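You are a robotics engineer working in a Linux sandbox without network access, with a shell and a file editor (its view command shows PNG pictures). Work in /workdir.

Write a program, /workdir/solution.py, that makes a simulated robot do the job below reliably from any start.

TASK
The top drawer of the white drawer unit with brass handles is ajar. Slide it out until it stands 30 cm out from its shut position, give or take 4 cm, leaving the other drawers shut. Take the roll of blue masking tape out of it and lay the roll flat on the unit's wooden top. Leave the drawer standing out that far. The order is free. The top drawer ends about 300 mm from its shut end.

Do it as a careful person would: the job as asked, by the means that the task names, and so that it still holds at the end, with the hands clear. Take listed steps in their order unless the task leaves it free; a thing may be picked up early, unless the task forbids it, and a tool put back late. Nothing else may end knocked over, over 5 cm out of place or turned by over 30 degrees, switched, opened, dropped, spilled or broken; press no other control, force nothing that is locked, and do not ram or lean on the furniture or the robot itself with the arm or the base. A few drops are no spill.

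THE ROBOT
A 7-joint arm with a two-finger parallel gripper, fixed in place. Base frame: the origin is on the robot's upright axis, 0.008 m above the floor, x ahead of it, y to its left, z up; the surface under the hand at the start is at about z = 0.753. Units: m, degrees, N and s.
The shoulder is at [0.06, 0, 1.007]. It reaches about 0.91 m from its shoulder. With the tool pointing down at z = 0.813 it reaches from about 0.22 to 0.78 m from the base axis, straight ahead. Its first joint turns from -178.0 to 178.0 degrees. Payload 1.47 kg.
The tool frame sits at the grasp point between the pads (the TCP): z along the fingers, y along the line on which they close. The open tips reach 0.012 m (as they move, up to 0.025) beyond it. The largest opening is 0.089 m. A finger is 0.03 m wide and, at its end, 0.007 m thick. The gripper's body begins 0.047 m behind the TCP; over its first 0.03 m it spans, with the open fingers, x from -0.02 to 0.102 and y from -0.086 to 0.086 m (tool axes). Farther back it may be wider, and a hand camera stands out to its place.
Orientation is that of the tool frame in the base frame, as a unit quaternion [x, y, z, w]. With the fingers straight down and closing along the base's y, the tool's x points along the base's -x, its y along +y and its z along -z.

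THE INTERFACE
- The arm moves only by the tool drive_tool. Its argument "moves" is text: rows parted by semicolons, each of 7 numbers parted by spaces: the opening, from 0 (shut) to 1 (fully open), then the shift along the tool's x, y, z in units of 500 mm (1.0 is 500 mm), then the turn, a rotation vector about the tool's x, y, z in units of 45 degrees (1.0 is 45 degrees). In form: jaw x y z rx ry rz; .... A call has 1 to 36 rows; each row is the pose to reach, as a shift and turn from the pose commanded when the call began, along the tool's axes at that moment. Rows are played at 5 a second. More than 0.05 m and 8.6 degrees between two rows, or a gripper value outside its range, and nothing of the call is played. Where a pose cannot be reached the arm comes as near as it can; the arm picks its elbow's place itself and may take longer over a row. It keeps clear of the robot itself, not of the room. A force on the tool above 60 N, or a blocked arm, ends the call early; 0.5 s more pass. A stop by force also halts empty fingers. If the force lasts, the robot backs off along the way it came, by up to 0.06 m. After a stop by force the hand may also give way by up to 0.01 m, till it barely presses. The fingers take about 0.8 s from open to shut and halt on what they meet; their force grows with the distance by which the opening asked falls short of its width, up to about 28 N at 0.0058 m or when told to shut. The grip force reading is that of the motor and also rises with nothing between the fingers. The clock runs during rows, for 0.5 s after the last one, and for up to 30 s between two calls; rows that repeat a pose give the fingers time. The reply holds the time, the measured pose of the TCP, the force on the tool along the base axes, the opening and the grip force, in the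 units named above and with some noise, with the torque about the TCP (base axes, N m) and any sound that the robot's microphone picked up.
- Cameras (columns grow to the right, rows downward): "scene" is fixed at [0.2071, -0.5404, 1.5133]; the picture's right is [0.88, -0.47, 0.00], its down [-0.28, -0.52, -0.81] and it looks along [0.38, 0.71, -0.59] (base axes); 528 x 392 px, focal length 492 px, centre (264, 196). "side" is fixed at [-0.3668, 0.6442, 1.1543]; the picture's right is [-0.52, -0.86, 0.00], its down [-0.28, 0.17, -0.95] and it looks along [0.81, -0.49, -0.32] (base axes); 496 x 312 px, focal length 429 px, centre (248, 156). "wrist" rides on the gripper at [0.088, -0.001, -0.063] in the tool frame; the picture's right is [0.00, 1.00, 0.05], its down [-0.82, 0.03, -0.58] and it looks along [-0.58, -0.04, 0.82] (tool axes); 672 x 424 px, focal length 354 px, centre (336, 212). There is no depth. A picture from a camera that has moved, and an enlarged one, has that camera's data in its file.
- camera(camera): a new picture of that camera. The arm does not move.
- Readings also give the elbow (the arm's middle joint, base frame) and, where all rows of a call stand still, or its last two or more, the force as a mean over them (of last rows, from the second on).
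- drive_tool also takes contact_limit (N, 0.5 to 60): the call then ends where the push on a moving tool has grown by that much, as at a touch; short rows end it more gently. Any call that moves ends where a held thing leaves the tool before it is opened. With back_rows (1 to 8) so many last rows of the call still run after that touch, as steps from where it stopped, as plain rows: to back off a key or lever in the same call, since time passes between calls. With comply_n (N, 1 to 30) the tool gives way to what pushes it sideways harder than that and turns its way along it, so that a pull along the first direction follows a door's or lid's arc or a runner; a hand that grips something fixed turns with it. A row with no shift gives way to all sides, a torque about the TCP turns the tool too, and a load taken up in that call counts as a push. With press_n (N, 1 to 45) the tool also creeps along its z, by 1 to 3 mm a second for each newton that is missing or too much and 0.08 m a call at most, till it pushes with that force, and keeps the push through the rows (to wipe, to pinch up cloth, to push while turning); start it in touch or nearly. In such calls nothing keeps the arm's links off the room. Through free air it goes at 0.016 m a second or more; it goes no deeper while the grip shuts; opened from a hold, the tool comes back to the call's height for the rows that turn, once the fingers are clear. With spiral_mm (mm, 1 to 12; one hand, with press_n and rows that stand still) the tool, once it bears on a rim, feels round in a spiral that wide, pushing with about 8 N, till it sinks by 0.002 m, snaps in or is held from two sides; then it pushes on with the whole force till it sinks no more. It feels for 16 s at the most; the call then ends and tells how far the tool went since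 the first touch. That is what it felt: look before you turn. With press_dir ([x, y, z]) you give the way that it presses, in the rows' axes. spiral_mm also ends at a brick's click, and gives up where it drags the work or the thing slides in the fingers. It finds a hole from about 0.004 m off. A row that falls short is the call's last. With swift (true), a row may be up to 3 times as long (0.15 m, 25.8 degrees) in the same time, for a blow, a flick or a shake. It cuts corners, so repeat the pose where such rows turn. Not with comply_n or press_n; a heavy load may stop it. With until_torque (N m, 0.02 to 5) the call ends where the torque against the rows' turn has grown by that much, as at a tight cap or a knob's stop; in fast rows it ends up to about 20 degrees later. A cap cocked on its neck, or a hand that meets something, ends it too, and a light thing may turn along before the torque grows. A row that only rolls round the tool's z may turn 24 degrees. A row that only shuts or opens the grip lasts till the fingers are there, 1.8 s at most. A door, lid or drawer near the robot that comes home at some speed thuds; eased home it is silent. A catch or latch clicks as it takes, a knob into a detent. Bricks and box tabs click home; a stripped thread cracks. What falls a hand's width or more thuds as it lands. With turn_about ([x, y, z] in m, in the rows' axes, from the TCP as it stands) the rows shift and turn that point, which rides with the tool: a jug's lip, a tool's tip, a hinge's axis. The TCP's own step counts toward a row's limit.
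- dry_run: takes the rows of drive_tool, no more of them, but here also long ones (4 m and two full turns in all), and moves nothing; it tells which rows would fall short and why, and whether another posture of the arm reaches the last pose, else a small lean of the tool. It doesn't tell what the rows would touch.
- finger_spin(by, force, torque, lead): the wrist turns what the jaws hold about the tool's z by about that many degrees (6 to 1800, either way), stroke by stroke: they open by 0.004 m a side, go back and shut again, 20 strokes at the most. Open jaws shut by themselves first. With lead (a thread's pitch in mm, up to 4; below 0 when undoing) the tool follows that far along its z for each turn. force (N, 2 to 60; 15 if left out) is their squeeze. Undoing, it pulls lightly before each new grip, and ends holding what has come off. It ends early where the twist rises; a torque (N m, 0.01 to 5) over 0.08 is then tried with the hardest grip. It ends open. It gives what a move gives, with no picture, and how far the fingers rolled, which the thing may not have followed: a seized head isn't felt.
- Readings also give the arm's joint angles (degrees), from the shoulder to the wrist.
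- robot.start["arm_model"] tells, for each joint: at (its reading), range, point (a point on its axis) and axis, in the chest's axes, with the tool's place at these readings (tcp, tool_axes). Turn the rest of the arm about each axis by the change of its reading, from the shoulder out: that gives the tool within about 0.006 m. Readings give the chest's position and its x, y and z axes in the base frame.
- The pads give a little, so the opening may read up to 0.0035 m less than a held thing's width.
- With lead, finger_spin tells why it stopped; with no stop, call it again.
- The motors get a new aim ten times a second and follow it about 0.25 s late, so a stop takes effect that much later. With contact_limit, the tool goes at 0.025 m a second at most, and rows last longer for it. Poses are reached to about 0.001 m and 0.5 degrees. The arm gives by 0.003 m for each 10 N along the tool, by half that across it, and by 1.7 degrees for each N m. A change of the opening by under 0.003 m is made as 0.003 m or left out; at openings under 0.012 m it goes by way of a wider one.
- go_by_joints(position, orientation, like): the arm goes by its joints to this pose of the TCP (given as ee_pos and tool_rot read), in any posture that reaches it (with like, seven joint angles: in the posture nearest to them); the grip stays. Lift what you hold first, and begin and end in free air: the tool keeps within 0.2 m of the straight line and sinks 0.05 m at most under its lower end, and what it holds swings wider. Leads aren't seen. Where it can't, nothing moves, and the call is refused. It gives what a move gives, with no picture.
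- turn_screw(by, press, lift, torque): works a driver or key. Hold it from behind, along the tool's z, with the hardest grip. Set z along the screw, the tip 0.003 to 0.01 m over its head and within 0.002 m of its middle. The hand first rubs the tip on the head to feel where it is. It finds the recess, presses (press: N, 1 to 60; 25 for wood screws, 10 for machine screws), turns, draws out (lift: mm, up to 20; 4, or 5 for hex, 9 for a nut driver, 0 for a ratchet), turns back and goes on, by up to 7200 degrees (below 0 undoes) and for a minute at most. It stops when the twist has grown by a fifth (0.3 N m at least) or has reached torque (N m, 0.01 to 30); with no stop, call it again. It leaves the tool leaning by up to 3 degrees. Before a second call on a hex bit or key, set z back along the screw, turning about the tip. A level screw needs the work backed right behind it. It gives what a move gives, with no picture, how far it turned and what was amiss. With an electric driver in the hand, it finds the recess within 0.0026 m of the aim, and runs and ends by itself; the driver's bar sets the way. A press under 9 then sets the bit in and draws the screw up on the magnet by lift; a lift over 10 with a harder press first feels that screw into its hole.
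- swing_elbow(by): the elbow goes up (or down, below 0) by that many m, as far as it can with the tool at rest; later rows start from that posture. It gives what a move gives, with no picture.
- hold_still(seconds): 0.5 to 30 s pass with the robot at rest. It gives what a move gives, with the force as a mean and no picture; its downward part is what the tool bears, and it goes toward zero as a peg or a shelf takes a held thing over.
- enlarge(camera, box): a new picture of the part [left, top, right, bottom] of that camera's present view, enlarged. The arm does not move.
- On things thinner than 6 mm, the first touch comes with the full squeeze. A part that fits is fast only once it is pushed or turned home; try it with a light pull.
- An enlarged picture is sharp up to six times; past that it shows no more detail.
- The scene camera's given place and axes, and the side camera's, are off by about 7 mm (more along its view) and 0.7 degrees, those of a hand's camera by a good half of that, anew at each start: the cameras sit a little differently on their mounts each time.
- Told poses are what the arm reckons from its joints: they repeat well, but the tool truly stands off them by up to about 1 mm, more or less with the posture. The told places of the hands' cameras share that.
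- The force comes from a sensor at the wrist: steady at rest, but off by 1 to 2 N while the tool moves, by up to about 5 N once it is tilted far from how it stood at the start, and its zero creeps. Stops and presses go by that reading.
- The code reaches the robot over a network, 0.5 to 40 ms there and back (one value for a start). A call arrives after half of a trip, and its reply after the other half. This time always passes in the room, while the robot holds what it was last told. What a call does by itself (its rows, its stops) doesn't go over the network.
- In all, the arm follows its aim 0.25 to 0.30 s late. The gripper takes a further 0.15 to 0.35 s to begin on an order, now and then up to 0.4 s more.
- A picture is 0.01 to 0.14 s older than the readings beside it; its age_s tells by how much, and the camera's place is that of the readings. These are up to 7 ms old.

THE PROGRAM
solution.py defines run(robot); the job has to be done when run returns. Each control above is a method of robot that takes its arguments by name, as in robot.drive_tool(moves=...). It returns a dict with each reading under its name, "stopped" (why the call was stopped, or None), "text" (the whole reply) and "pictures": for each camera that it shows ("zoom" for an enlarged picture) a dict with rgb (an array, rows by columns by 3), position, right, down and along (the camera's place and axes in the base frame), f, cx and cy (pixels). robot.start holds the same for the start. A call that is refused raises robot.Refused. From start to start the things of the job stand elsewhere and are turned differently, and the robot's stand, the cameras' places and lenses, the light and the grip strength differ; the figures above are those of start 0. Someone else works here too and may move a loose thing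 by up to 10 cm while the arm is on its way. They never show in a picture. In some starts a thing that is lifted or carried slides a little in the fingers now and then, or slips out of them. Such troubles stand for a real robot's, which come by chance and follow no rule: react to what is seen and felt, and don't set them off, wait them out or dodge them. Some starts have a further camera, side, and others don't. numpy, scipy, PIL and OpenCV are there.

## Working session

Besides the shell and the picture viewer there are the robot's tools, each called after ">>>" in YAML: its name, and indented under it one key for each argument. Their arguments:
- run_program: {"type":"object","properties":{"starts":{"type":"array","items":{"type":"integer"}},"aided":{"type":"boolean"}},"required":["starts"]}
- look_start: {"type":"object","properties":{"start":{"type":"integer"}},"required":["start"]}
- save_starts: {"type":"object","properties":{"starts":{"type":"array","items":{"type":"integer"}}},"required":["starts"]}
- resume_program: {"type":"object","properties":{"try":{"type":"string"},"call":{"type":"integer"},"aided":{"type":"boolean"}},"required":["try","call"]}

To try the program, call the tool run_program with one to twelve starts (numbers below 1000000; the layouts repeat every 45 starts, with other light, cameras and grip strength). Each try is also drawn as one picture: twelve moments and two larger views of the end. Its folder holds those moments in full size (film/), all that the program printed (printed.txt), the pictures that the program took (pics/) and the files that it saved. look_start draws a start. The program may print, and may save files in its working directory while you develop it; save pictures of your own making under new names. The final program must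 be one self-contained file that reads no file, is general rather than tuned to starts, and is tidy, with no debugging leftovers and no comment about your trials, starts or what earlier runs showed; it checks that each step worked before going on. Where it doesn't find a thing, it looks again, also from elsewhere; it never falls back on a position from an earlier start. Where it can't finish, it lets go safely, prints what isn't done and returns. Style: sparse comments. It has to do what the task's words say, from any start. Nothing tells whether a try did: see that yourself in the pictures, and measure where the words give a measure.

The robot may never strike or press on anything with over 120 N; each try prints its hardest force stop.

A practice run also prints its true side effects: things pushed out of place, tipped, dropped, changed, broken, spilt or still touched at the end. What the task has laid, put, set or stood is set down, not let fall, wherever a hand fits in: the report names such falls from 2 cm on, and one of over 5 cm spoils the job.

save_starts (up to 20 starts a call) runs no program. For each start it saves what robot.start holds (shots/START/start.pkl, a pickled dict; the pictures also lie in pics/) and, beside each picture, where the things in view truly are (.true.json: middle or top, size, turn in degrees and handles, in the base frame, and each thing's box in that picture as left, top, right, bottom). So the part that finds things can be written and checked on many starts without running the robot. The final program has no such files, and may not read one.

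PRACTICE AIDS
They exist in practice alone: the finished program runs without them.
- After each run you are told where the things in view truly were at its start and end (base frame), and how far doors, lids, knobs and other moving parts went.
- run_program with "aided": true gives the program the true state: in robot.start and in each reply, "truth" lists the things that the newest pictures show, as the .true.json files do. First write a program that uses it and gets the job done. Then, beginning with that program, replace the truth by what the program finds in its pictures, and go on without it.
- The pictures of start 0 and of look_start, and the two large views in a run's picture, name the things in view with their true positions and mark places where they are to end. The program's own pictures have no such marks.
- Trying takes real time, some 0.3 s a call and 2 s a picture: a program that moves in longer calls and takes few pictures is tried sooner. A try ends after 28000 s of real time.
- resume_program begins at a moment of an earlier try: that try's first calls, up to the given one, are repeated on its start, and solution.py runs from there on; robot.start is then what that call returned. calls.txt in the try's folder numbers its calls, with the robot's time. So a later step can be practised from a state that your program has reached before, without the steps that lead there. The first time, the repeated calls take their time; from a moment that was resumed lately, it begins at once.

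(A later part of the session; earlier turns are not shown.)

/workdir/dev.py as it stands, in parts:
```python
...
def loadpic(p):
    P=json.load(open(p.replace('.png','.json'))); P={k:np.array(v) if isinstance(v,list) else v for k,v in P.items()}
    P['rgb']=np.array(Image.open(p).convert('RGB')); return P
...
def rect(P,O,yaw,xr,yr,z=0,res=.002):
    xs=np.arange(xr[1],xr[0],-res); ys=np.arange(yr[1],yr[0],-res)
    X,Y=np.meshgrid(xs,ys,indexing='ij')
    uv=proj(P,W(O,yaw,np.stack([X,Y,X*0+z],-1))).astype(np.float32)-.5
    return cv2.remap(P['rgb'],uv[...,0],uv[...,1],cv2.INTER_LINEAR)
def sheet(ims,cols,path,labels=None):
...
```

View /workdir/pics/tops.png

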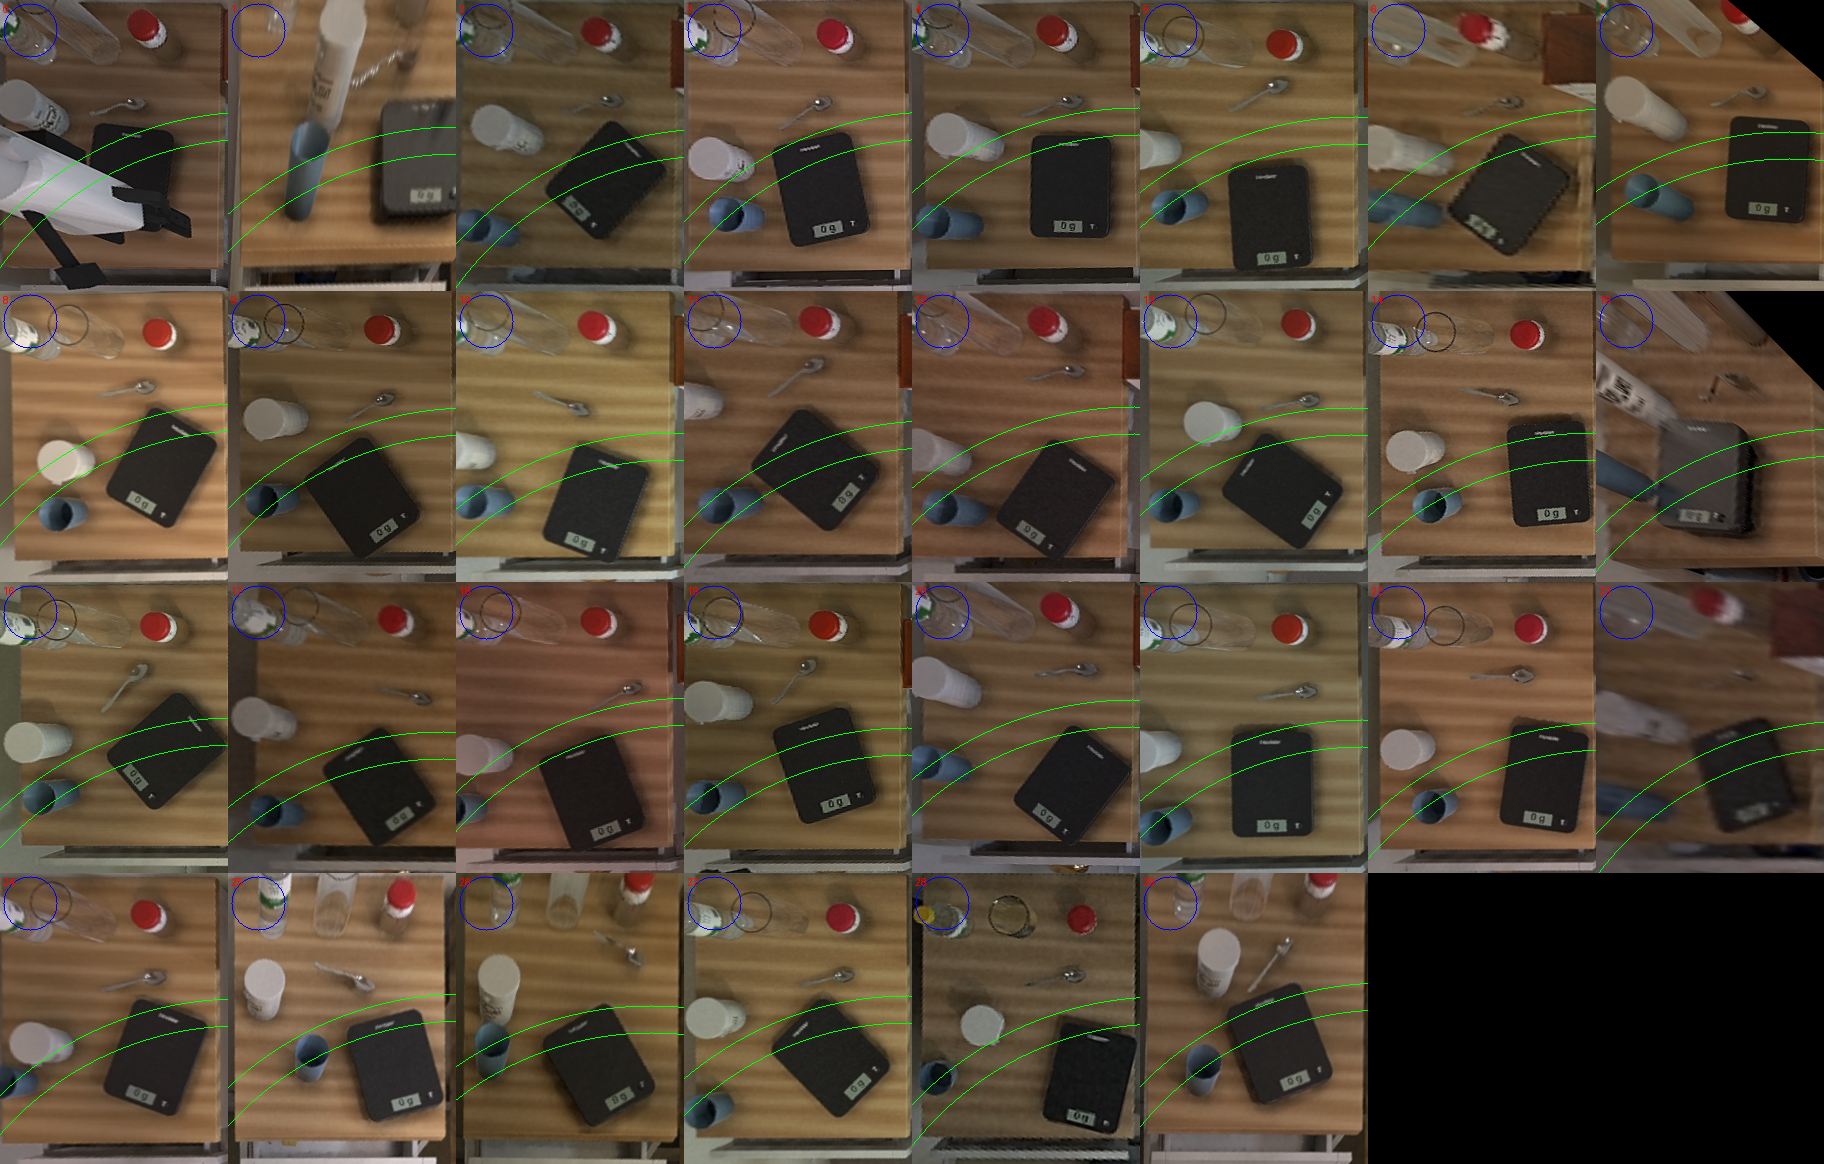

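View /workdir/pics/z.png

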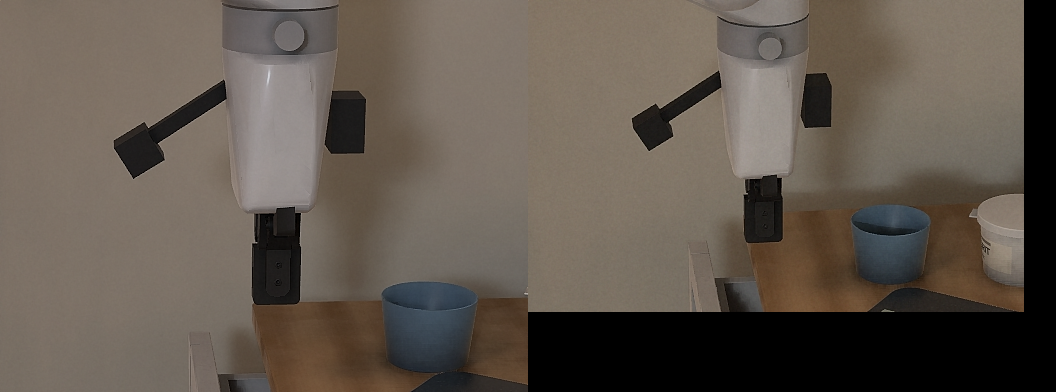

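```bash
cd /workdir; cat > probe_lib.py <<'E'
import numpy as np, pickle, json
from scipy.spatial.transform import Rotation as Rot
def down(yaw, tilt=0):
    "tool x toward yaw; fingers lean toward yaw by tilt"
    return Rot.from_euler('ZY',[yaw,-tilt],degrees=True).as_matrix()@np.diag([1.,-1,-1])
class Arm:
    def __init__(s,robot):
        s.r=robot; s.last=robot.start; s.jaw=1.0; s.T={t['name']:t for t in robot.start['truth']}; s.log=[]
    @property
    def p(s): return np.array(s.last['ee_pos'])
    @property
    def R(s): return Rot.from_quat(s.last['tool_rot']).as_matrix()
    def say(s,w):
        L=s.last
        print(w,L['clock'],L['ee_pos'],'F',L['force'],'g',L['grip_width'],L['finger_force'],L['joint angles'],'elb',L['elbow'][2],L['stopped'],[l for l in L['text'].split('\n') if l.split(':')[0] not in L])
    def go(s,p=None,R=None,jaw=None,step=0.04,**kw):
        p=s.p if p is None else np.array(p); R=s.R if R is None else R
        if jaw is not None: s.jaw=jaw
        d=s.R.T@(p-s.p); rv=Rot.from_matrix(s.R.T@R).as_rotvec(degrees=True)
        n=int(min(36,max(1,np.ceil(np.linalg.norm(d)/step),np.ceil(np.linalg.norm(rv)/7))))
        rows='; '.join(' '.join('%.5f'%v for v in [s.jaw,*(d*k/n/.5),*(rv*k/n/45)]) for k in range(1,n+1))
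        s.last=s.r.drive_tool(moves=rows,**kw); s.say('go %s'%np.round(p,3))
        return s.last
    def pic(s,c='wrist'):
        r=s.r.camera(camera=c); s.T.update({t['name']:t for t in r['truth']}); s.log.append(dict(truth=r['truth'],ee_pos=r.get('ee_pos'),tool_rot=r.get('tool_rot')))
        json.dump(dict(T=s.T,log=s.log),open('truth.json','w')); return r
    def zoom(s):
        for c in ['scene','side']:
            P=s.r.start['pictures'][c]; d=s.p+[0,0,.06]-P['position']; z=d@P['along']
            x=P['cx']+P['f']*d@P['right']/z; y=P['cy']+P['f']*d@P['down']/z; r=P['f']*.12/z
            try: s.r.enlarge(camera=c,box=[int(x-r),int(y-r),int(x+r),int(y+r)])
            except s.r.Refused as e: print(e)
def true_frame(th):
    t=th['top drawer']; h=np.array(t['handles'][0])
    if 'top of the drawer unit' in th:
        c=np.array(th['top of the drawer unit']['top']); yaw=np.arctan2(c[1]-h[1],c[0]-h[0])
    else:
        yaw=np.arctan2(t['centre'][1]-h[1],t['centre'][0]-h[0]); c=h+[.368*np.cos(yaw),.368*np.sin(yaw),.0825]
    a=np.array([np.cos(yaw),np.sin(yaw),0]); b=np.array([-a[1],a[0],0]); Z=np.array([0,0,1.]); O=c-.27*a
    return (lambda x,y,z: O+x*a+y*b+z*Z),np.degrees(yaw)
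E
cat probe_lib.py - > solution.py <<'E'
def run(robot):
    A=Arm(robot); W,yaw=true_frame(A.T)
    p=W(-.1,0,.28); az=np.degrees(np.arctan2(p[1],p[0]-.06))
    A.last=robot.go_by_joints(position=list(p),orientation=list(Rot.from_matrix(down(yaw,40)).as_quat()),like=[az,0,0,100,0,110,0]); A.say('j')
    r=A.pic(); print(r['text'])
    A.go(W(.1,0,.30),down(yaw,35)); A.pic()
    A.go(W(.2,-.1,.2),down(yaw,35)); A.pic()
    A.go(W(-.14,0,.12),down(yaw,35)); A.pic()
    A.go(W(-.025,0,.1),down(yaw+90,0),jaw=0); A.zoom(); A.pic()
    A.go(jaw=.45); A.zoom(); A.pic()
    A.go(jaw=1); A.zoom()
E
```

```text
(no output)
```

>>> run_program:
  starts: [6]
  aided: true

```text
start 6: the program crashed; ended at 0 s after 1 calls; force stops 0; side effects: none; picture: runs/004_start6/film.png
truly, at the start (base frame, m): top drawer middle [0.654, 0.243, 0.681], slid to 0.06 (shut 0.0, open 0.475); masking tape middle [0.537, 0.246, 0.682], turned -15.0 degrees; top of the drawer unit top [0.787, 0.234, 0.774], turned -94.0 degrees; kitchen scale tare button middle [0.544, 0.147, 0.793], slid to -0.0 (shut 0.0, open 0.002); weighing cup middle [0.623, 0.333, 0.799], turned -77.0 degrees
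truly, at the end (base frame, m): top drawer middle [0.654, 0.243, 0.681], slid to 0.06 (shut 0.0, open 0.475); masking tape middle [0.537, 0.246, 0.682], turned -15.0 degrees; top of the drawer unit top [0.787, 0.234, 0.774], turned -94.0 degrees; kitchen scale tare button middle [0.544, 0.147, 0.793], slid to -0.0 (shut 0.0, open 0.002); weighing cup middle [0.623, 0.333, 0.799], turned -77.0 degrees
truly, parts that move: top drawer slides from 0 (shut) to 475 (open) mm: 60 at the start, 60 to 60 on the way, 60 at the end; kitchen scale tare button slides from 0 (shut) to 2 (open) mm: -0 at the start, -0 to -0 on the way, -0 at the end
Traceback (most recent call last):
  File "solution.py", line 44, in run
    A.last=robot.go_by_joints(position=list(p),orientation=list(Rot.from_matrix(down(yaw,40)).as_quat()),like=[az,0,0,100,0,110,0]); A.say('j')
           ~~~~~~~~~~~~~~~~~~^^^^^^^^^^^^^^^^^^^^^^^^^^^^^^^^^^^^^^^^^^^^^^^^^^^^^^^^^^^^^^^^^^^^^^^^^^^^^^^^^^^^^^^^^^^^^^^^^^^^^^
Refused: it found no way there; nothing moved
```

```bash
cd /workdir; cat probe_lib.py - > solution.py <<'E'
def run(robot):
    A=Arm(robot); W,yaw=true_frame(A.T)
    A.go(R=A.R@Rot.from_euler('z',-A.last['joint angles'][6],degrees=True).as_matrix())
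    A.last=robot.swing_elbow(by=0.2); A.say('swing')
    A.go(W(-.1,0,.28),down(yaw,40))
    r=A.pic(); print(r['text'])
    A.go(W(.1,0,.25),down(yaw,35)); A.pic()
    A.go(W(.2,-.1,.2),down(yaw,35)); A.pic()
    A.go(W(-.14,0,.12),down(yaw,35)); A.pic()
    A.go(W(-.025,0,.1),down(yaw+90,0),jaw=0); A.zoom(); A.pic()
    A.go(jaw=.45); A.zoom(); A.pic()
    A.go(jaw=1); A.zoom()
E
```

```text
(no output)
```

>>> run_program:
  starts: [6,1]
  aided: true

```text
start 6: the program ran to its end; ended at 21 s after 21 calls; force stops 0; side effects: none; picture: runs/005_start6/film.png
truly, at the start (base frame, m): top drawer middle [0.654, 0.243, 0.681], slid to 0.06 (shut 0.0, open 0.475); masking tape middle [0.537, 0.246, 0.682], turned -15.0 degrees; top of the drawer unit top [0.787, 0.234, 0.774], turned -94.0 degrees; kitchen scale tare button middle [0.544, 0.147, 0.793], slid to -0.0 (shut 0.0, open 0.002); weighing cup middle [0.623, 0.333, 0.799], turned -77.0 degrees
truly, at the end (base frame, m): top drawer middle [0.654, 0.243, 0.681], slid to 0.06 (shut 0.0, open 0.475); masking tape middle [0.537, 0.246, 0.682], turned -15.0 degrees; top of the drawer unit top [0.787, 0.234, 0.774], turned -94.0 degrees; kitchen scale tare button middle [0.544, 0.147, 0.793], slid to -0.0 (shut 0.0, open 0.002); weighing cup middle [0.623, 0.333, 0.799], turned -77.0 degrees; kitchen scale middle [0.645, 0.132, 0.783], turned -131.0 degrees; model grit tub lid middle [0.738, 0.311, 0.829], turned -118.0 degrees; model grit tub middle [0.741, 0.31, 0.802], turned -118.0 degrees; teaspoon middle [0.842, 0.169, 0.781], turned -84.0 degrees; turntable switch middle [0.514, -0.162, 0.775], turned to -7.0 degrees (shut -7.0, open 7.0)
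truly, parts that move: top drawer slides from 0 (shut) to 475 (open) mm: 60 at the start, 60 to 60 on the way, 60 at the end; kitchen scale tare button slides from 0 (shut) to 2 (open) mm: -0 at the start, -0 to -0 on the way, -0 at the end; dial turns from 0 (shut) to 355 (open) degrees: 0 at the start, 0 to 0 on the way, 0 at the end; curing box lid turns from 0 (shut) to 105 (open) degrees: -0 at the start, -0 to -0 on the way, -0 at the end; turntable platter turns from 0 (shut) to 360 (open) degrees: 0 at the start, 0 to 0 on the way, 0 at the end; turntable switch turns from -7 (shut) to 7 (open) degrees: -7 at the start, -7 to -7 on the way, -7 at the end
go [0.312 0.307 1.052] 4.4 [0.3126, 0.3066, 1.0517] F [0.1, -0.4, 0.2] g 0.0888 0.0 [32.4, -16.6, 15.6, 119.4, 4.7, 76.7, -3.9] elb 1.3021 None []
swing 5.3 [0.3127, 0.3067, 1.0518] F [0.2, -0.4, 0.0] g 0.0888 0.0 [32.4, -16.6, 15.6, 119.4, 4.6, 76.7, -3.8] elb 1.3021 None []
go [0.418 0.261 1.054] 7.9 [0.4177, 0.2613, 1.0541] F [0.1, 0.1, 0.1] g 0.0888 0.1 [8.9, -31.4, 33.5, 140.5, -18.5, 38.8, 58.5] elb 1.28 None []
taken
go [0.617 0.246 1.024] 9.9 [0.6178, 0.2459, 1.0228] F [0.1, 0.2, -0.1] g 0.0888 0.0 [-4.5, 8.2, 34.1, 110.5, -37.8, 38.3, 57.5] elb 1.291 None []
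go [0.71  0.139 0.974] 11.4 [0.7101, 0.1402, 0.9751] F [0.0, 0.4, 0.1] g 0.0888 0.1 [-11.0, 20.4, 27.1, 104.3, -40.8, 28.6, 47.3] elb 1.2652 None []
go [0.378 0.264 0.894] 14.2 [0.3788, 0.2641, 0.8925] F [-0.1, -0.1, -0.1] g 0.0888 0.0 [7.5, -18.2, 39.7, 153.5, -41.8, 23.9, 88.2] elb 1.2981 None []
go [0.493 0.256 0.874] 17.7 [0.4927, 0.256, 0.8742] F [0.3, 0.4, 0.3] g 0.0 22.0 [21.8, 12.5, 9.1, 117.7, -2.4, 49.9, -53.2] elb 1.2819 None []
go [0.493 0.256 0.874] 19.2 [0.4926, 0.2555, 0.8743] F [0.2, 0.2, 0.0] g 0.04 0.1 [21.8, 12.5, 9.1, 117.7, -2.4, 49.9, -53.2] elb 1.2819 None []
go [0.493 0.256 0.874] 21.2 [0.4926, 0.2555, 0.8743] F [0.2, 0.2, 0.1] g 0.0884 0.1 [21.8, 12.5, 9.1, 117.7, -2.4, 49.9, -53.2] elb 1.2819 None []

start 1: the program ran to its end; ended at 21 s after 21 calls; force stops 0; side effects: none; picture: runs/005_start1/film.png
truly, at the start (base frame, m): top drawer middle [0.651, 0.302, 0.689], slid to 0.06 (shut 0.0, open 0.475); masking tape middle [0.646, 0.322, 0.689], turned 83.0 degrees; top of the drawer unit top [0.784, 0.312, 0.783], turned -85.0 degrees; turntable switch middle [0.575, -0.121, 0.784], turned to -7.0 degrees (shut -7.0, open 7.0); kitchen scale tare button middle [0.568, 0.104, 0.802], slid to -0.0 (shut 0.0, open 0.002); turntable platter middle [0.682, -0.112, 0.8], turned to 0.0 degrees (shut 0.0, open 360.0); display turntable middle [0.678, -0.113, 0.78], turned -85.0 degrees; kitchen scale middle [0.649, 0.167, 0.792], turned -85.0 degrees; right turret hatch middle [0.725, -0.347, 0.834], turned to -0.0 degrees (shut 0.0, open 110.0); tank turret middle [0.735, -0.334, 0.822], turned to -0.0 degrees (shut 0.0, open 90.0); model tank middle [0.735, -0.334, 0.786], turned -23.0 degrees
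truly, at the end (base frame, m): top drawer middle [0.651, 0.302, 0.689], slid to 0.06 (shut 0.0, open 0.475); masking tape middle [0.646, 0.322, 0.689], turned 83.0 degrees; top of the drawer unit top [0.784, 0.312, 0.783], turned -85.0 degrees; weighing cup middle [0.57, 0.409, 0.808], turned -127.0 degrees; kitchen scale tare button middle [0.568, 0.104, 0.802], slid to -0.0 (shut 0.0, open 0.002); kitchen scale middle [0.649, 0.167, 0.792], turned -85.0 degrees; clothes peg's jaw middle [0.623, 0.193, 0.687], turned to -0.0 degrees (shut 0.0, open 14.0); model grit tub lid middle [0.761, 0.372, 0.837], turned -141.0 degrees; model grit tub middle [0.763, 0.37, 0.811], turned -141.0 degrees; ruler middle [0.684, 0.414, 0.679], turned 5.0 degrees; teaspoon middle [0.848, 0.257, 0.791], turned -75.0 degrees; second drawer middle [0.711, 0.306, 0.568], slid to 0.0 (shut 0.0, open 0.475); turntable switch middle [0.575, -0.121, 0.784], turned to -7.0 degrees (shut -7.0, open 7.0)
truly, parts that move: top drawer slides from 0 (shut) to 475 (open) mm: 60 at the start, 60 to 60 on the way, 60 at the end; turntable switch turns from -7 (shut) to 7 (open) degrees: -7 at the start, -7 to -7 on the way, -7 at the end; kitchen scale tare button slides from 0 (shut) to 2 (open) mm: -0 at the start, -0 to -0 on the way, -0 at the end; turntable platter turns from 0 (shut) to 360 (open) degrees: 0 at the start, 0 to 0 on the way, 0 at the end; right turret hatch turns from 0 (shut) to 110 (open) degrees: -0 at the start, -0 to -0 on the way, -0 at the end; tank turret turns from 0 (shut) to 90 (open) degrees: -0 at the start, -0 to -0 on the way, -0 at the end; clothes peg's jaw turns from 0 (shut) to 14 (open) degrees: -0 at the start, -0 to -0 on the way, -0 at the end; dial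 turns from 0 (shut) to 355 (open) degrees: 0 at the start, 0 to 0 on the way, 0 at the end
go [ 0.454 -0.09   1.027] 4.4 [0.4544, -0.0899, 1.0266] F [-0.1, 0.2, -0.1] g 0.0888 0.1 [-72.1, -24.1, 50.3, 121.2, 18.8, 75.6, 18.7] elb 1.2879 None []
swing 5.9 [0.454, -0.0903, 1.027] F [-0.3, 0.4, -0.1] g 0.0888 0.1 [-28.1, -14.7, 13.6, 121.9, 3.4, 72.6, 32.2] elb 1.3029 None []
go [0.415 0.283 1.063] 8.4 [0.4149, 0.2834, 1.0637] F [-0.3, 0.9, -0.8] g 0.0888 0.0 [-5.7, -38.9, 46.4, 140.4, 7.0, 34.6, 33.1] elb 1.258 None []
taken
go [0.615 0.299 1.033] 10.4 [0.6147, 0.2984, 1.0332] F [-0.2, 0.3, -0.9] g 0.0888 0.2 [-23.9, 18.0, 62.2, 105.4, -49.4, 43.1, 58.5] elb 1.2782 None []
go [0.722 0.207 0.983] 11.8 [0.7214, 0.2069, 0.983] F [-0.5, 0.7, -0.8] g 0.0888 0.0 [-24.1, 33.5, 53.0, 95.2, -57.7, 38.8, 50.1] elb 1.2341 None []
go [0.375 0.28  0.903] 14.4 [0.3756, 0.2806, 0.9039] F [-0.1, 0.5, -0.7] g 0.0888 0.0 [-5.4, -26.7, 55.3, 156.2, -13.1, 14.9, 59.7] elb 1.282 None []
go [0.49  0.289 0.883] 17.8 [0.4906, 0.2895, 0.8816] F [-0.1, 0.1, 0.2] g 0.0 22.6 [11.5, 16.2, 24.1, 112.6, -8.1, 53.3, -55.1] elb 1.275 None []
go [0.491 0.29  0.882] 19.1 [0.4905, 0.2893, 0.882] F [-0.1, 0.3, 0.2] g 0.04 0.1 [11.5, 16.2, 24.1, 112.6, -8.1, 53.3, -55.1] elb 1.275 None []
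go [0.49  0.289 0.882] 20.8 [0.4907, 0.2891, 0.8819] F [-0.3, 0.1, 0.1] g 0.0888 0.0 [11.5, 16.0, 24.1, 112.8, -8.4, 53.0, -54.9] elb 1.2749 None []
```

```bash
cd /workdir; cat > t2.py <<'E'
from dev import *
import sys
r=sys.argv[1]
fs=sorted(glob.glob(f'runs/{r}/pics/*_wrist.png'))[1:]
sheet([loadpic(f)['rgb'] for f in fs],int(sys.argv[2]) if len(sys.argv)>2 else 2,'pics/w.png',[os.path.basename(f) for f in fs])
fs=sorted(glob.glob(f'runs/{r}/pics/*_zoom.png'))
if fs: sheet([loadpic(f)['rgb'] for f in fs],2,'pics/z.png',[os.path.basename(f) for f in fs])
E
python3 t2.py 005_start6
```

```text
(no output)
```

View /workdir/pics/w.png

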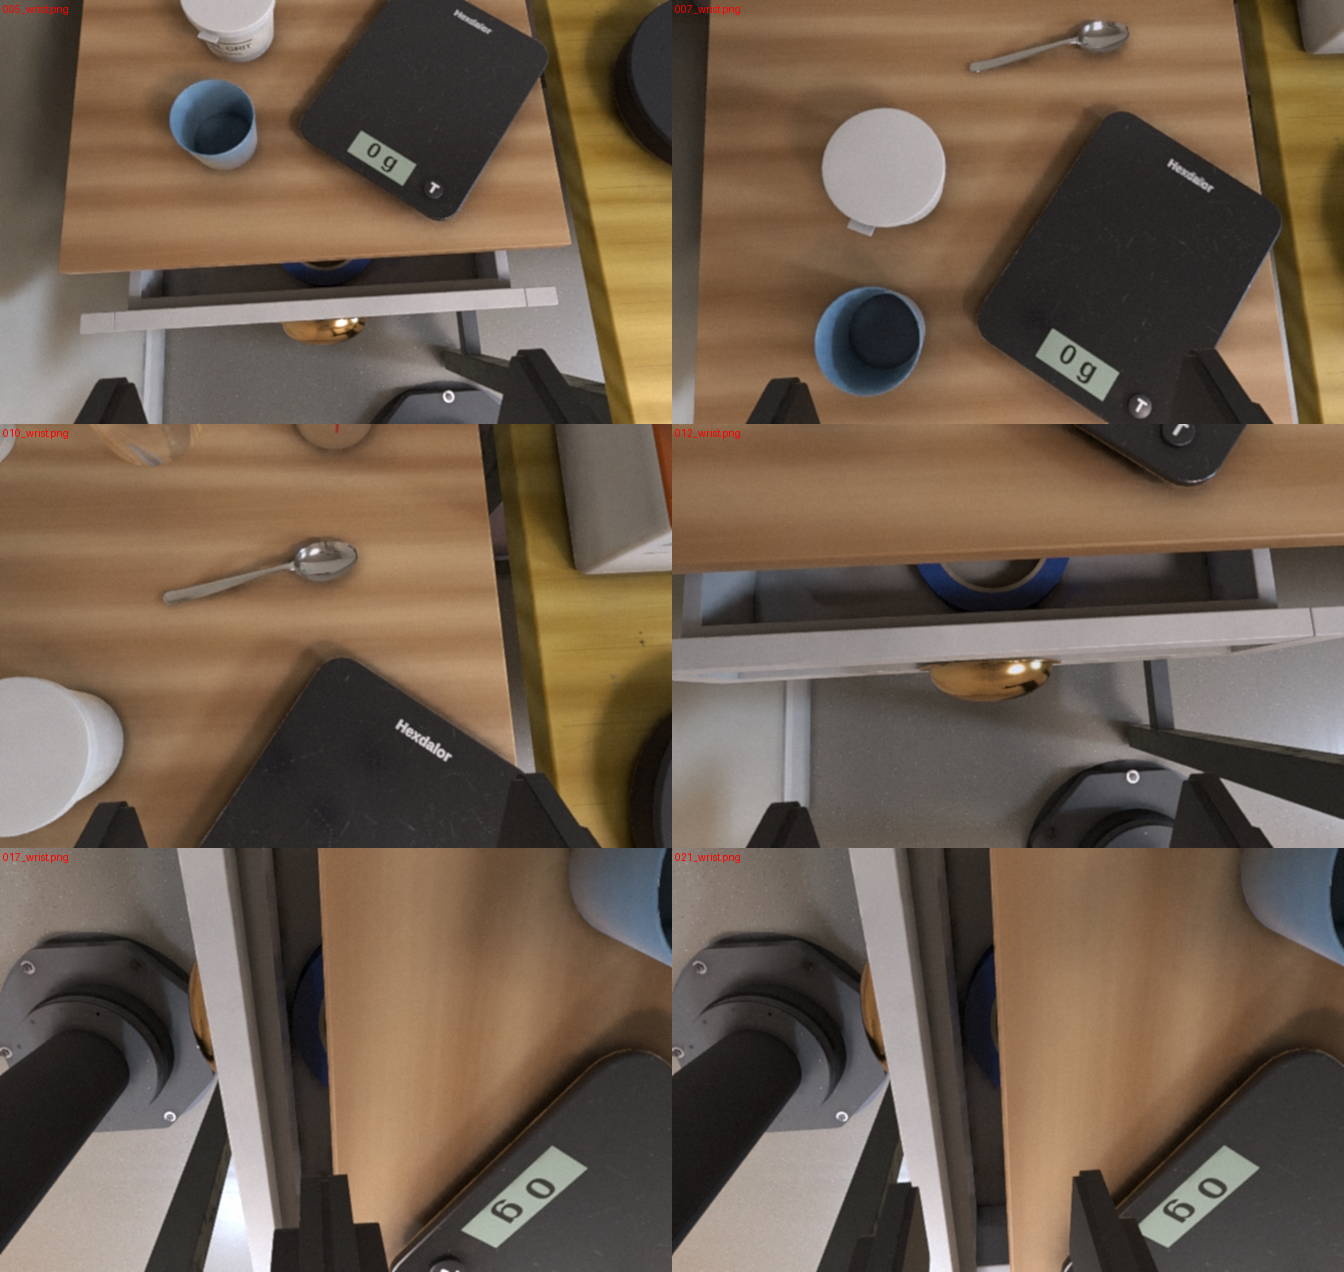

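View /workdir/pics/z.png

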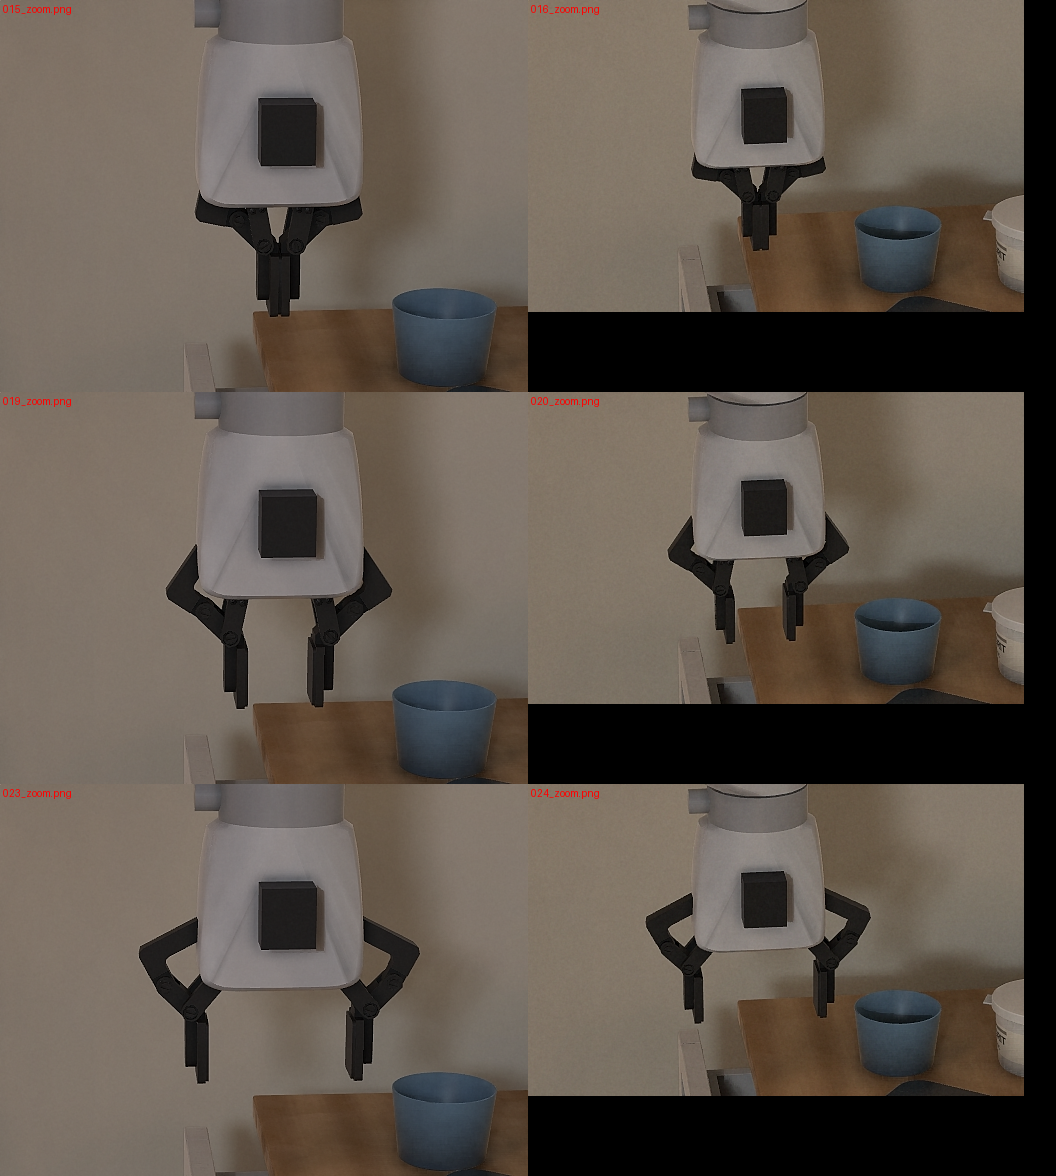

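```bash
cd /workdir; cat > t3.py <<'E'
from dev import *
r='005_start6'
T=json.load(open(f'runs/{r}/truth.json'))['T']; O,yaw=true_frame(T)
for k,v in T.items(): print(v)
def ray(P,u,v):
    d=P['along']+P['right']*(u-P['cx'])/P['f']+P['down']*(v-P['cy'])/P['f']; return P['position'],d/np.linalg.norm(d)
def tri(rs):
    A=sum(np.eye(3)-np.outer(d,d) for o,d in rs); b=sum((np.eye(3)-np.outer(d,d))@o for o,d in rs); X=np.linalg.solve(A,b)
    c,s=np.cos(yaw),np.sin(yaw); return np.array([[c,s,0],[-s,c,0],[0,0,1]])@(X-O)
P0=loadpic(f'runs/{r}/pics/000_wrist.png');P1=loadpic(f'runs/{r}/pics/005_wrist.png')
ims=[]
for n in ('000','005','012','017'):
    P=loadpic(f'runs/{r}/pics/{n}_wrist.png')
    for z in (0,-.023):
        im=rect(P,O,yaw,(-.11,.03),(-.24,.24),z=z,res=.0006).copy()
        for x in np.arange(-.1,.021,.02): cv2.line(im,(380,int((.03-x)/.0006)),(420,int((.03-x)/.0006)),(0,255,0))
        for y in (-.22,-.2,-.18,.18,.2,.22): cv2.line(im,(int((.24-y)/.0006),30),(int((.24-y)/.0006),125),(0,255,0))
        ims.append(im)
sheet(ims,2,'pics/r.png')
E
python3 t3.py
```

```text
{'name': 'top drawer', 'centre': [0.654, 0.243, 0.681], 'handles': [[0.42, 0.261, 0.692]], 'moves': 'slides', 'axis': [-1.0, 0.07, 0.0], 'now': 0.06, 'shut_open': [0.0, 0.475]}
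{'name': 'masking tape', 'centre': [0.537, 0.246, 0.682], 'size': [0.119, 0.119, 0.026], 'yaw': -15.0, 'tilt': 0, 'foot_top_z': [0.669, 0.695]}
{'name': 'top of the drawer unit', 'top': [0.787, 0.234, 0.774], 'size': [0.44, 0.54], 'yaw': -94.0}
{'name': 'kitchen scale tare button', 'centre': [0.544, 0.147, 0.793], 'handles': [[0.544, 0.147, 0.795]], 'moves': 'slides', 'axis': [0.0, 0.0, -1.0], 'now': -0.0, 'shut_open': [0.0, 0.002]}
{'name': 'weighing cup', 'centre': [0.623, 0.333, 0.799], 'size': [0.072, 0.072, 0.05], 'yaw': -77.0, 'tilt': 0, 'foot_top_z': [0.774, 0.825]}
{'name': 'kitchen scale', 'centre': [0.645, 0.132, 0.783], 'size': [0.17, 0.22, 0.018], 'yaw': -131.0, 'tilt': 0, 'foot_top_z': [0.774, 0.792]}
{'name': 'model grit tub lid', 'centre': [0.738, 0.311, 0.829], 'size': [0.087, 0.092, 0.008], 'yaw': -118.0, 'tilt': 0, 'foot_top_z': [0.825, 0.833]}
{'name': 'model grit tub', 'centre': [0.741, 0.31, 0.802], 'size': [0.08, 0.08, 0.055], 'yaw': -118.0, 'tilt': 0, 'foot_top_z': [0.774, 0.83]}
{'name': 'teaspoon', 'centre': [0.842, 0.169, 0.781], 'size': [0.143, 0.029, 0.014], 'yaw': -84.0, 'tilt': 0, 'foot_top_z': [0.774, 0.788], 'handles': [[0.84, 0.189, 0.781]]}
{'name': 'lid', 'centre': [0.977, 0.37, 0.984], 'size': [0.032, 0.032, 0.013], 'yaw': -94.0, 'tilt': 0, 'foot_top_z': [0.978, 0.991]}
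{'name': 'waste water jar', 'centre': [0.978, 0.239, 0.829], 'size': [0.08, 0.08, 0.11], 'yaw': -94.0, 'tilt': 0, 'foot_top_z': [0.774, 0.884]}
{'name': 'water bottle', 'centre': [0.977, 0.37, 0.881], 'size': [0.064, 0.064, 0.213], 'yaw': -94.0, 'tilt': 0, 'foot_top_z': [0.774, 0.987]}
{'name': 'dial', 'centre': [0.967, 0.1, 0.822], 'moves': 'turns', 'axis': [0.0, 0.0, -1.0], 'pivot': [0.967, 0.1, 0.814], 'now': 0.0, 'shut_open': [0.0, 355.0]}
{'name': 'kitchen timer', 'centre': [0.967, 0.1, 0.792], 'size': [0.062, 0.062, 0.034], 'yaw': -94.0, 'tilt': 0, 'foot_top_z': [0.774, 0.809]}
{'name': 'curing box lid', 'centre': [0.88, -0.159, 0.854], 'handles': [[0.804, -0.154, 0.854]], 'moves': 'turns', 'axis': [0.07, 1.0, 0.0], 'pivot': [0.953, -0.165, 0.854], 'now': -0.0, 'shut_open': [0.0, 105.0]}
{'name': 'turntable platter', 'centre': [0.621, -0.17, 0.791], 'moves': 'turns', 'axis': [0.0, 0.0, 1.0], 'pivot': [0.621, -0.17, 0.791], 'now': 0.0, 'shut_open': [0.0, 360.0]}
{'name': 'turntable switch', 'centre': [0.514, -0.162, 0.775], 'handles': [[0.51, -0.162, 0.768]], 'moves': 'turns', 'axis': [-0.07, -1.0, 0.0], 'pivot': [0.515, -0.162, 0.775], 'now': -7.0, 'shut_open': [-7.0, 7.0]}
```

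View /workdir/pics/r.png

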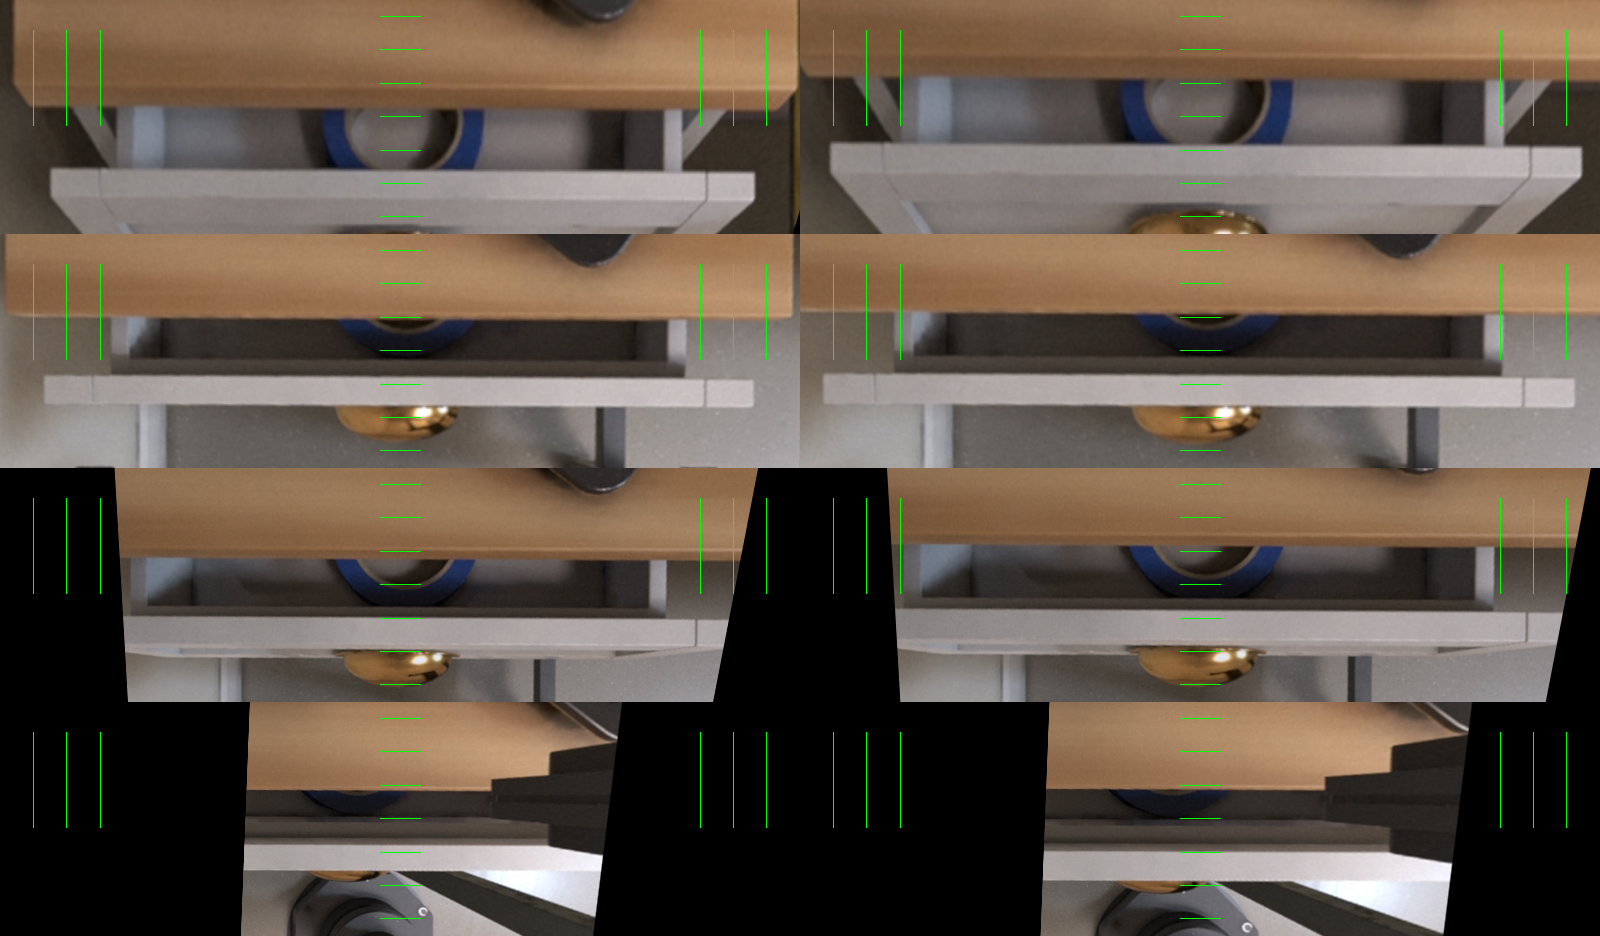

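```bash
cd /workdir; cat probe_lib.py - > solution.py <<'E'
def run(robot):
    A=Arm(robot); W,yaw=true_frame(A.T)
    A.go(R=A.R@Rot.from_euler('z',-A.last['joint angles'][6],degrees=True).as_matrix())
    A.last=robot.swing_elbow(by=0.2); A.say('swing')
    G=down(yaw+90)
    print('top',W(0,0,0))
    for x in (0.02,-.047,-.029):
        A.go(W(x,.06,.06),G,jaw=0)
        A.go(W(x,.06,-.035),G,contact_limit=4,step=.004); print('touch',x,A.p-W(x,.06,0))
        A.go(W(x,.06,.06),G)
    A.go(W(-.047,.06,.06),G,jaw=.5); A.pic()
    A.go(W(-.047,.06,-.02),G,contact_limit=6); A.pic(); A.zoom()
    A.go(jaw=0); 
    A.go(W(-.287,.06,-.02),G,step=.01); A.pic()
    A.go(jaw=.5)
    A.go(W(-.287,.06,.1),G)
    A.go(W(-.14,.03,.15),down(yaw+90,15),jaw=1); A.pic()
    A.go(W(-.14,0,.2),down(yaw,15)); A.pic()
    A.pic('scene');A.pic('side')
E
```

```text
(no output)
```

>>> run_program:
  starts: [6]
  aided: true

```text
start 6: the program ran to its end; ended at 44 s after 28 calls; force stops 0; side effects: none; picture: runs/006_start6/film.png
truly, at the start (base frame, m): top drawer middle [0.654, 0.243, 0.681], slid to 0.06 (shut 0.0, open 0.475); masking tape middle [0.537, 0.246, 0.682], turned -15.0 degrees; top of the drawer unit top [0.787, 0.234, 0.774], turned -94.0 degrees; kitchen scale tare button middle [0.544, 0.147, 0.793], slid to -0.0 (shut 0.0, open 0.002); weighing cup middle [0.623, 0.333, 0.799], turned -77.0 degrees
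truly, at the end (base frame, m): top drawer middle [0.655, 0.243, 0.681], slid to 0.0594 (shut 0.0, open 0.475); masking tape middle [0.538, 0.246, 0.682], turned -15.0 degrees; top of the drawer unit top [0.787, 0.234, 0.774], turned -94.0 degrees; kitchen scale tare button middle [0.544, 0.147, 0.793], slid to -0.0 (shut 0.0, open 0.002); weighing cup middle [0.623, 0.333, 0.799], turned -77.0 degrees; kitchen scale middle [0.645, 0.132, 0.783], turned -131.0 degrees; model grit tub lid middle [0.738, 0.311, 0.829], turned -118.0 degrees; model grit tub middle [0.741, 0.31, 0.802], turned -118.0 degrees
truly, parts that move: top drawer slides from 0 (shut) to 475 (open) mm: 60 at the start, 59.4 to 60 on the way, 59.4 at the end; kitchen scale tare button slides from 0 (shut) to 2 (open) mm: -0 at the start, -0 to -0 on the way, -0 at the end; third drawer slides from 0 (shut) to 475 (open) mm: 0 at the start, 0 to 0 on the way, 0 at the end
9.7, 12.0, 115.5, -5.5, 45.0, -44.5] elb 1.266 None []
go [0.475 0.317 0.739] 18.1 [0.475, 0.3183, 0.7697] F [0.3, -0.5, 1.0] g 0.0 21.4 [27.1, 27.5, 10.8, 116.0, -8.4, 37.3, -42.4] elb 1.2432 stopped in row 19: the force on the tool changed by as much as was asked; the commanded pose now lies on the row's line, as far along as the tool got []
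touch -0.047 [-0.00025668  0.00120305 -0.0043    ]
go [0.475 0.317 0.834] 19.3 [0.4757, 0.3165, 0.8341] F [0.4, 0.0, -0.1] g 0.0 21.1 [25.4, 20.0, 12.5, 114.8, -5.7, 45.8, -44.4] elb 1.2649 None []
go [0.493 0.316 0.834] 20.1 [0.4935, 0.3156, 0.8333] F [-0.2, 0.1, 0.0] g 0.0 21.7 [24.8, 22.4, 12.1, 111.3, -6.0, 47.0, -45.5] elb 1.2581 None []
go [0.493 0.316 0.739] 23.3 [0.4935, 0.3155, 0.7905] F [-0.4, -0.6, 0.9] g 0.0 21.6 [25.4, 26.9, 11.3, 112.7, -7.8, 41.0, -44.4] elb 1.2451 stopped in row 13: the force on the tool changed by as much as was asked; the commanded pose now lies on the row's line, as far along as the tool got []
touch -0.029 [ 0.00029183 -0.00027627  0.0165    ]
go [0.493 0.316 0.834] 24.3 [0.4926, 0.3157, 0.8337] F [0.3, -0.4, -0.2] g 0.0 21.8 [24.6, 22.2, 12.4, 111.7, -6.4, 46.6, -45.3] elb 1.259 None []
go [0.475 0.317 0.834] 25.7 [0.4754, 0.317, 0.8342] F [-0.1, 0.0, 0.0] g 0.0444 0.0 [25.3, 20.0, 12.9, 114.8, -6.4, 45.8, -44.0] elb 1.265 None []
go [0.475 0.317 0.754] 28.3 [0.4761, 0.3173, 0.7976] F [-0.3, -0.1, 0.9] g 0.0444 0.1 [25.7, 24.2, 12.2, 115.7, -7.9, 40.8, -42.9] elb 1.253 stopped in row 2: the force on the tool changed by as much as was asked; the commanded pose now lies on the row's line, as far along as the tool got []
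go [0.476 0.317 0.798] 29.9 [0.4756, 0.317, 0.7971] F [0.1, 0.0, 0.1] g 0.0 20.7 [25.5, 24.3, 12.4, 115.6, -7.5, 41.1, -43.3] elb 1.253 None []
go [0.236 0.335 0.754] 35.5 [0.236, 0.3345, 0.753] F [0.3, 0.1, 0.0] g 0.0 20.5 [40.4, 10.2, 20.4, 148.0, -10.0, 22.7, -16.0] elb 1.287 None []
go [0.236 0.334 0.753] 36.9 [0.2359, 0.3346, 0.7531] F [0.3, 0.0, 0.3] g 0.0448 0.0 [40.3, 10.2, 20.5, 148.0, -9.9, 22.8, -16.1] elb 1.287 None []
go [0.236 0.335 0.874] 38.3 [0.2354, 0.335, 0.8744] F [-0.1, 0.4, 0.1] g 0.0448 0.1 [39.1, -10.4, 23.2, 143.8, 5.5, 46.0, -27.7] elb 1.3041 None []
go [0.38  0.294 0.924] 40.7 [0.3803, 0.2944, 0.9233] F [-0.1, 0.3, 0.1] g 0.0888 0.2 [32.5, -9.9, 5.7, 138.4, 18.4, 42.8, -60.1] elb 1.3049 None []
go [0.378 0.264 0.974] 43.9 [0.3775, 0.2644, 0.9744] F [0.2, 0.3, 0.1] g 0.0888 0.0 [11.8, -21.3, 30.8, 137.6, -0.6, 50.5, 46.4] elb 1.296 None []
```

```bash
cd /workdir; grep touch runs/006_start6/printed.txt; python3 t2.py 006_start6
```

```text
touch 0.02 [ 0.0002239  -0.00048108  0.0245    ]
touch -0.047 [-0.00025668  0.00120305 -0.0043    ]
touch -0.029 [ 0.00029183 -0.00027627  0.0165    ]
```

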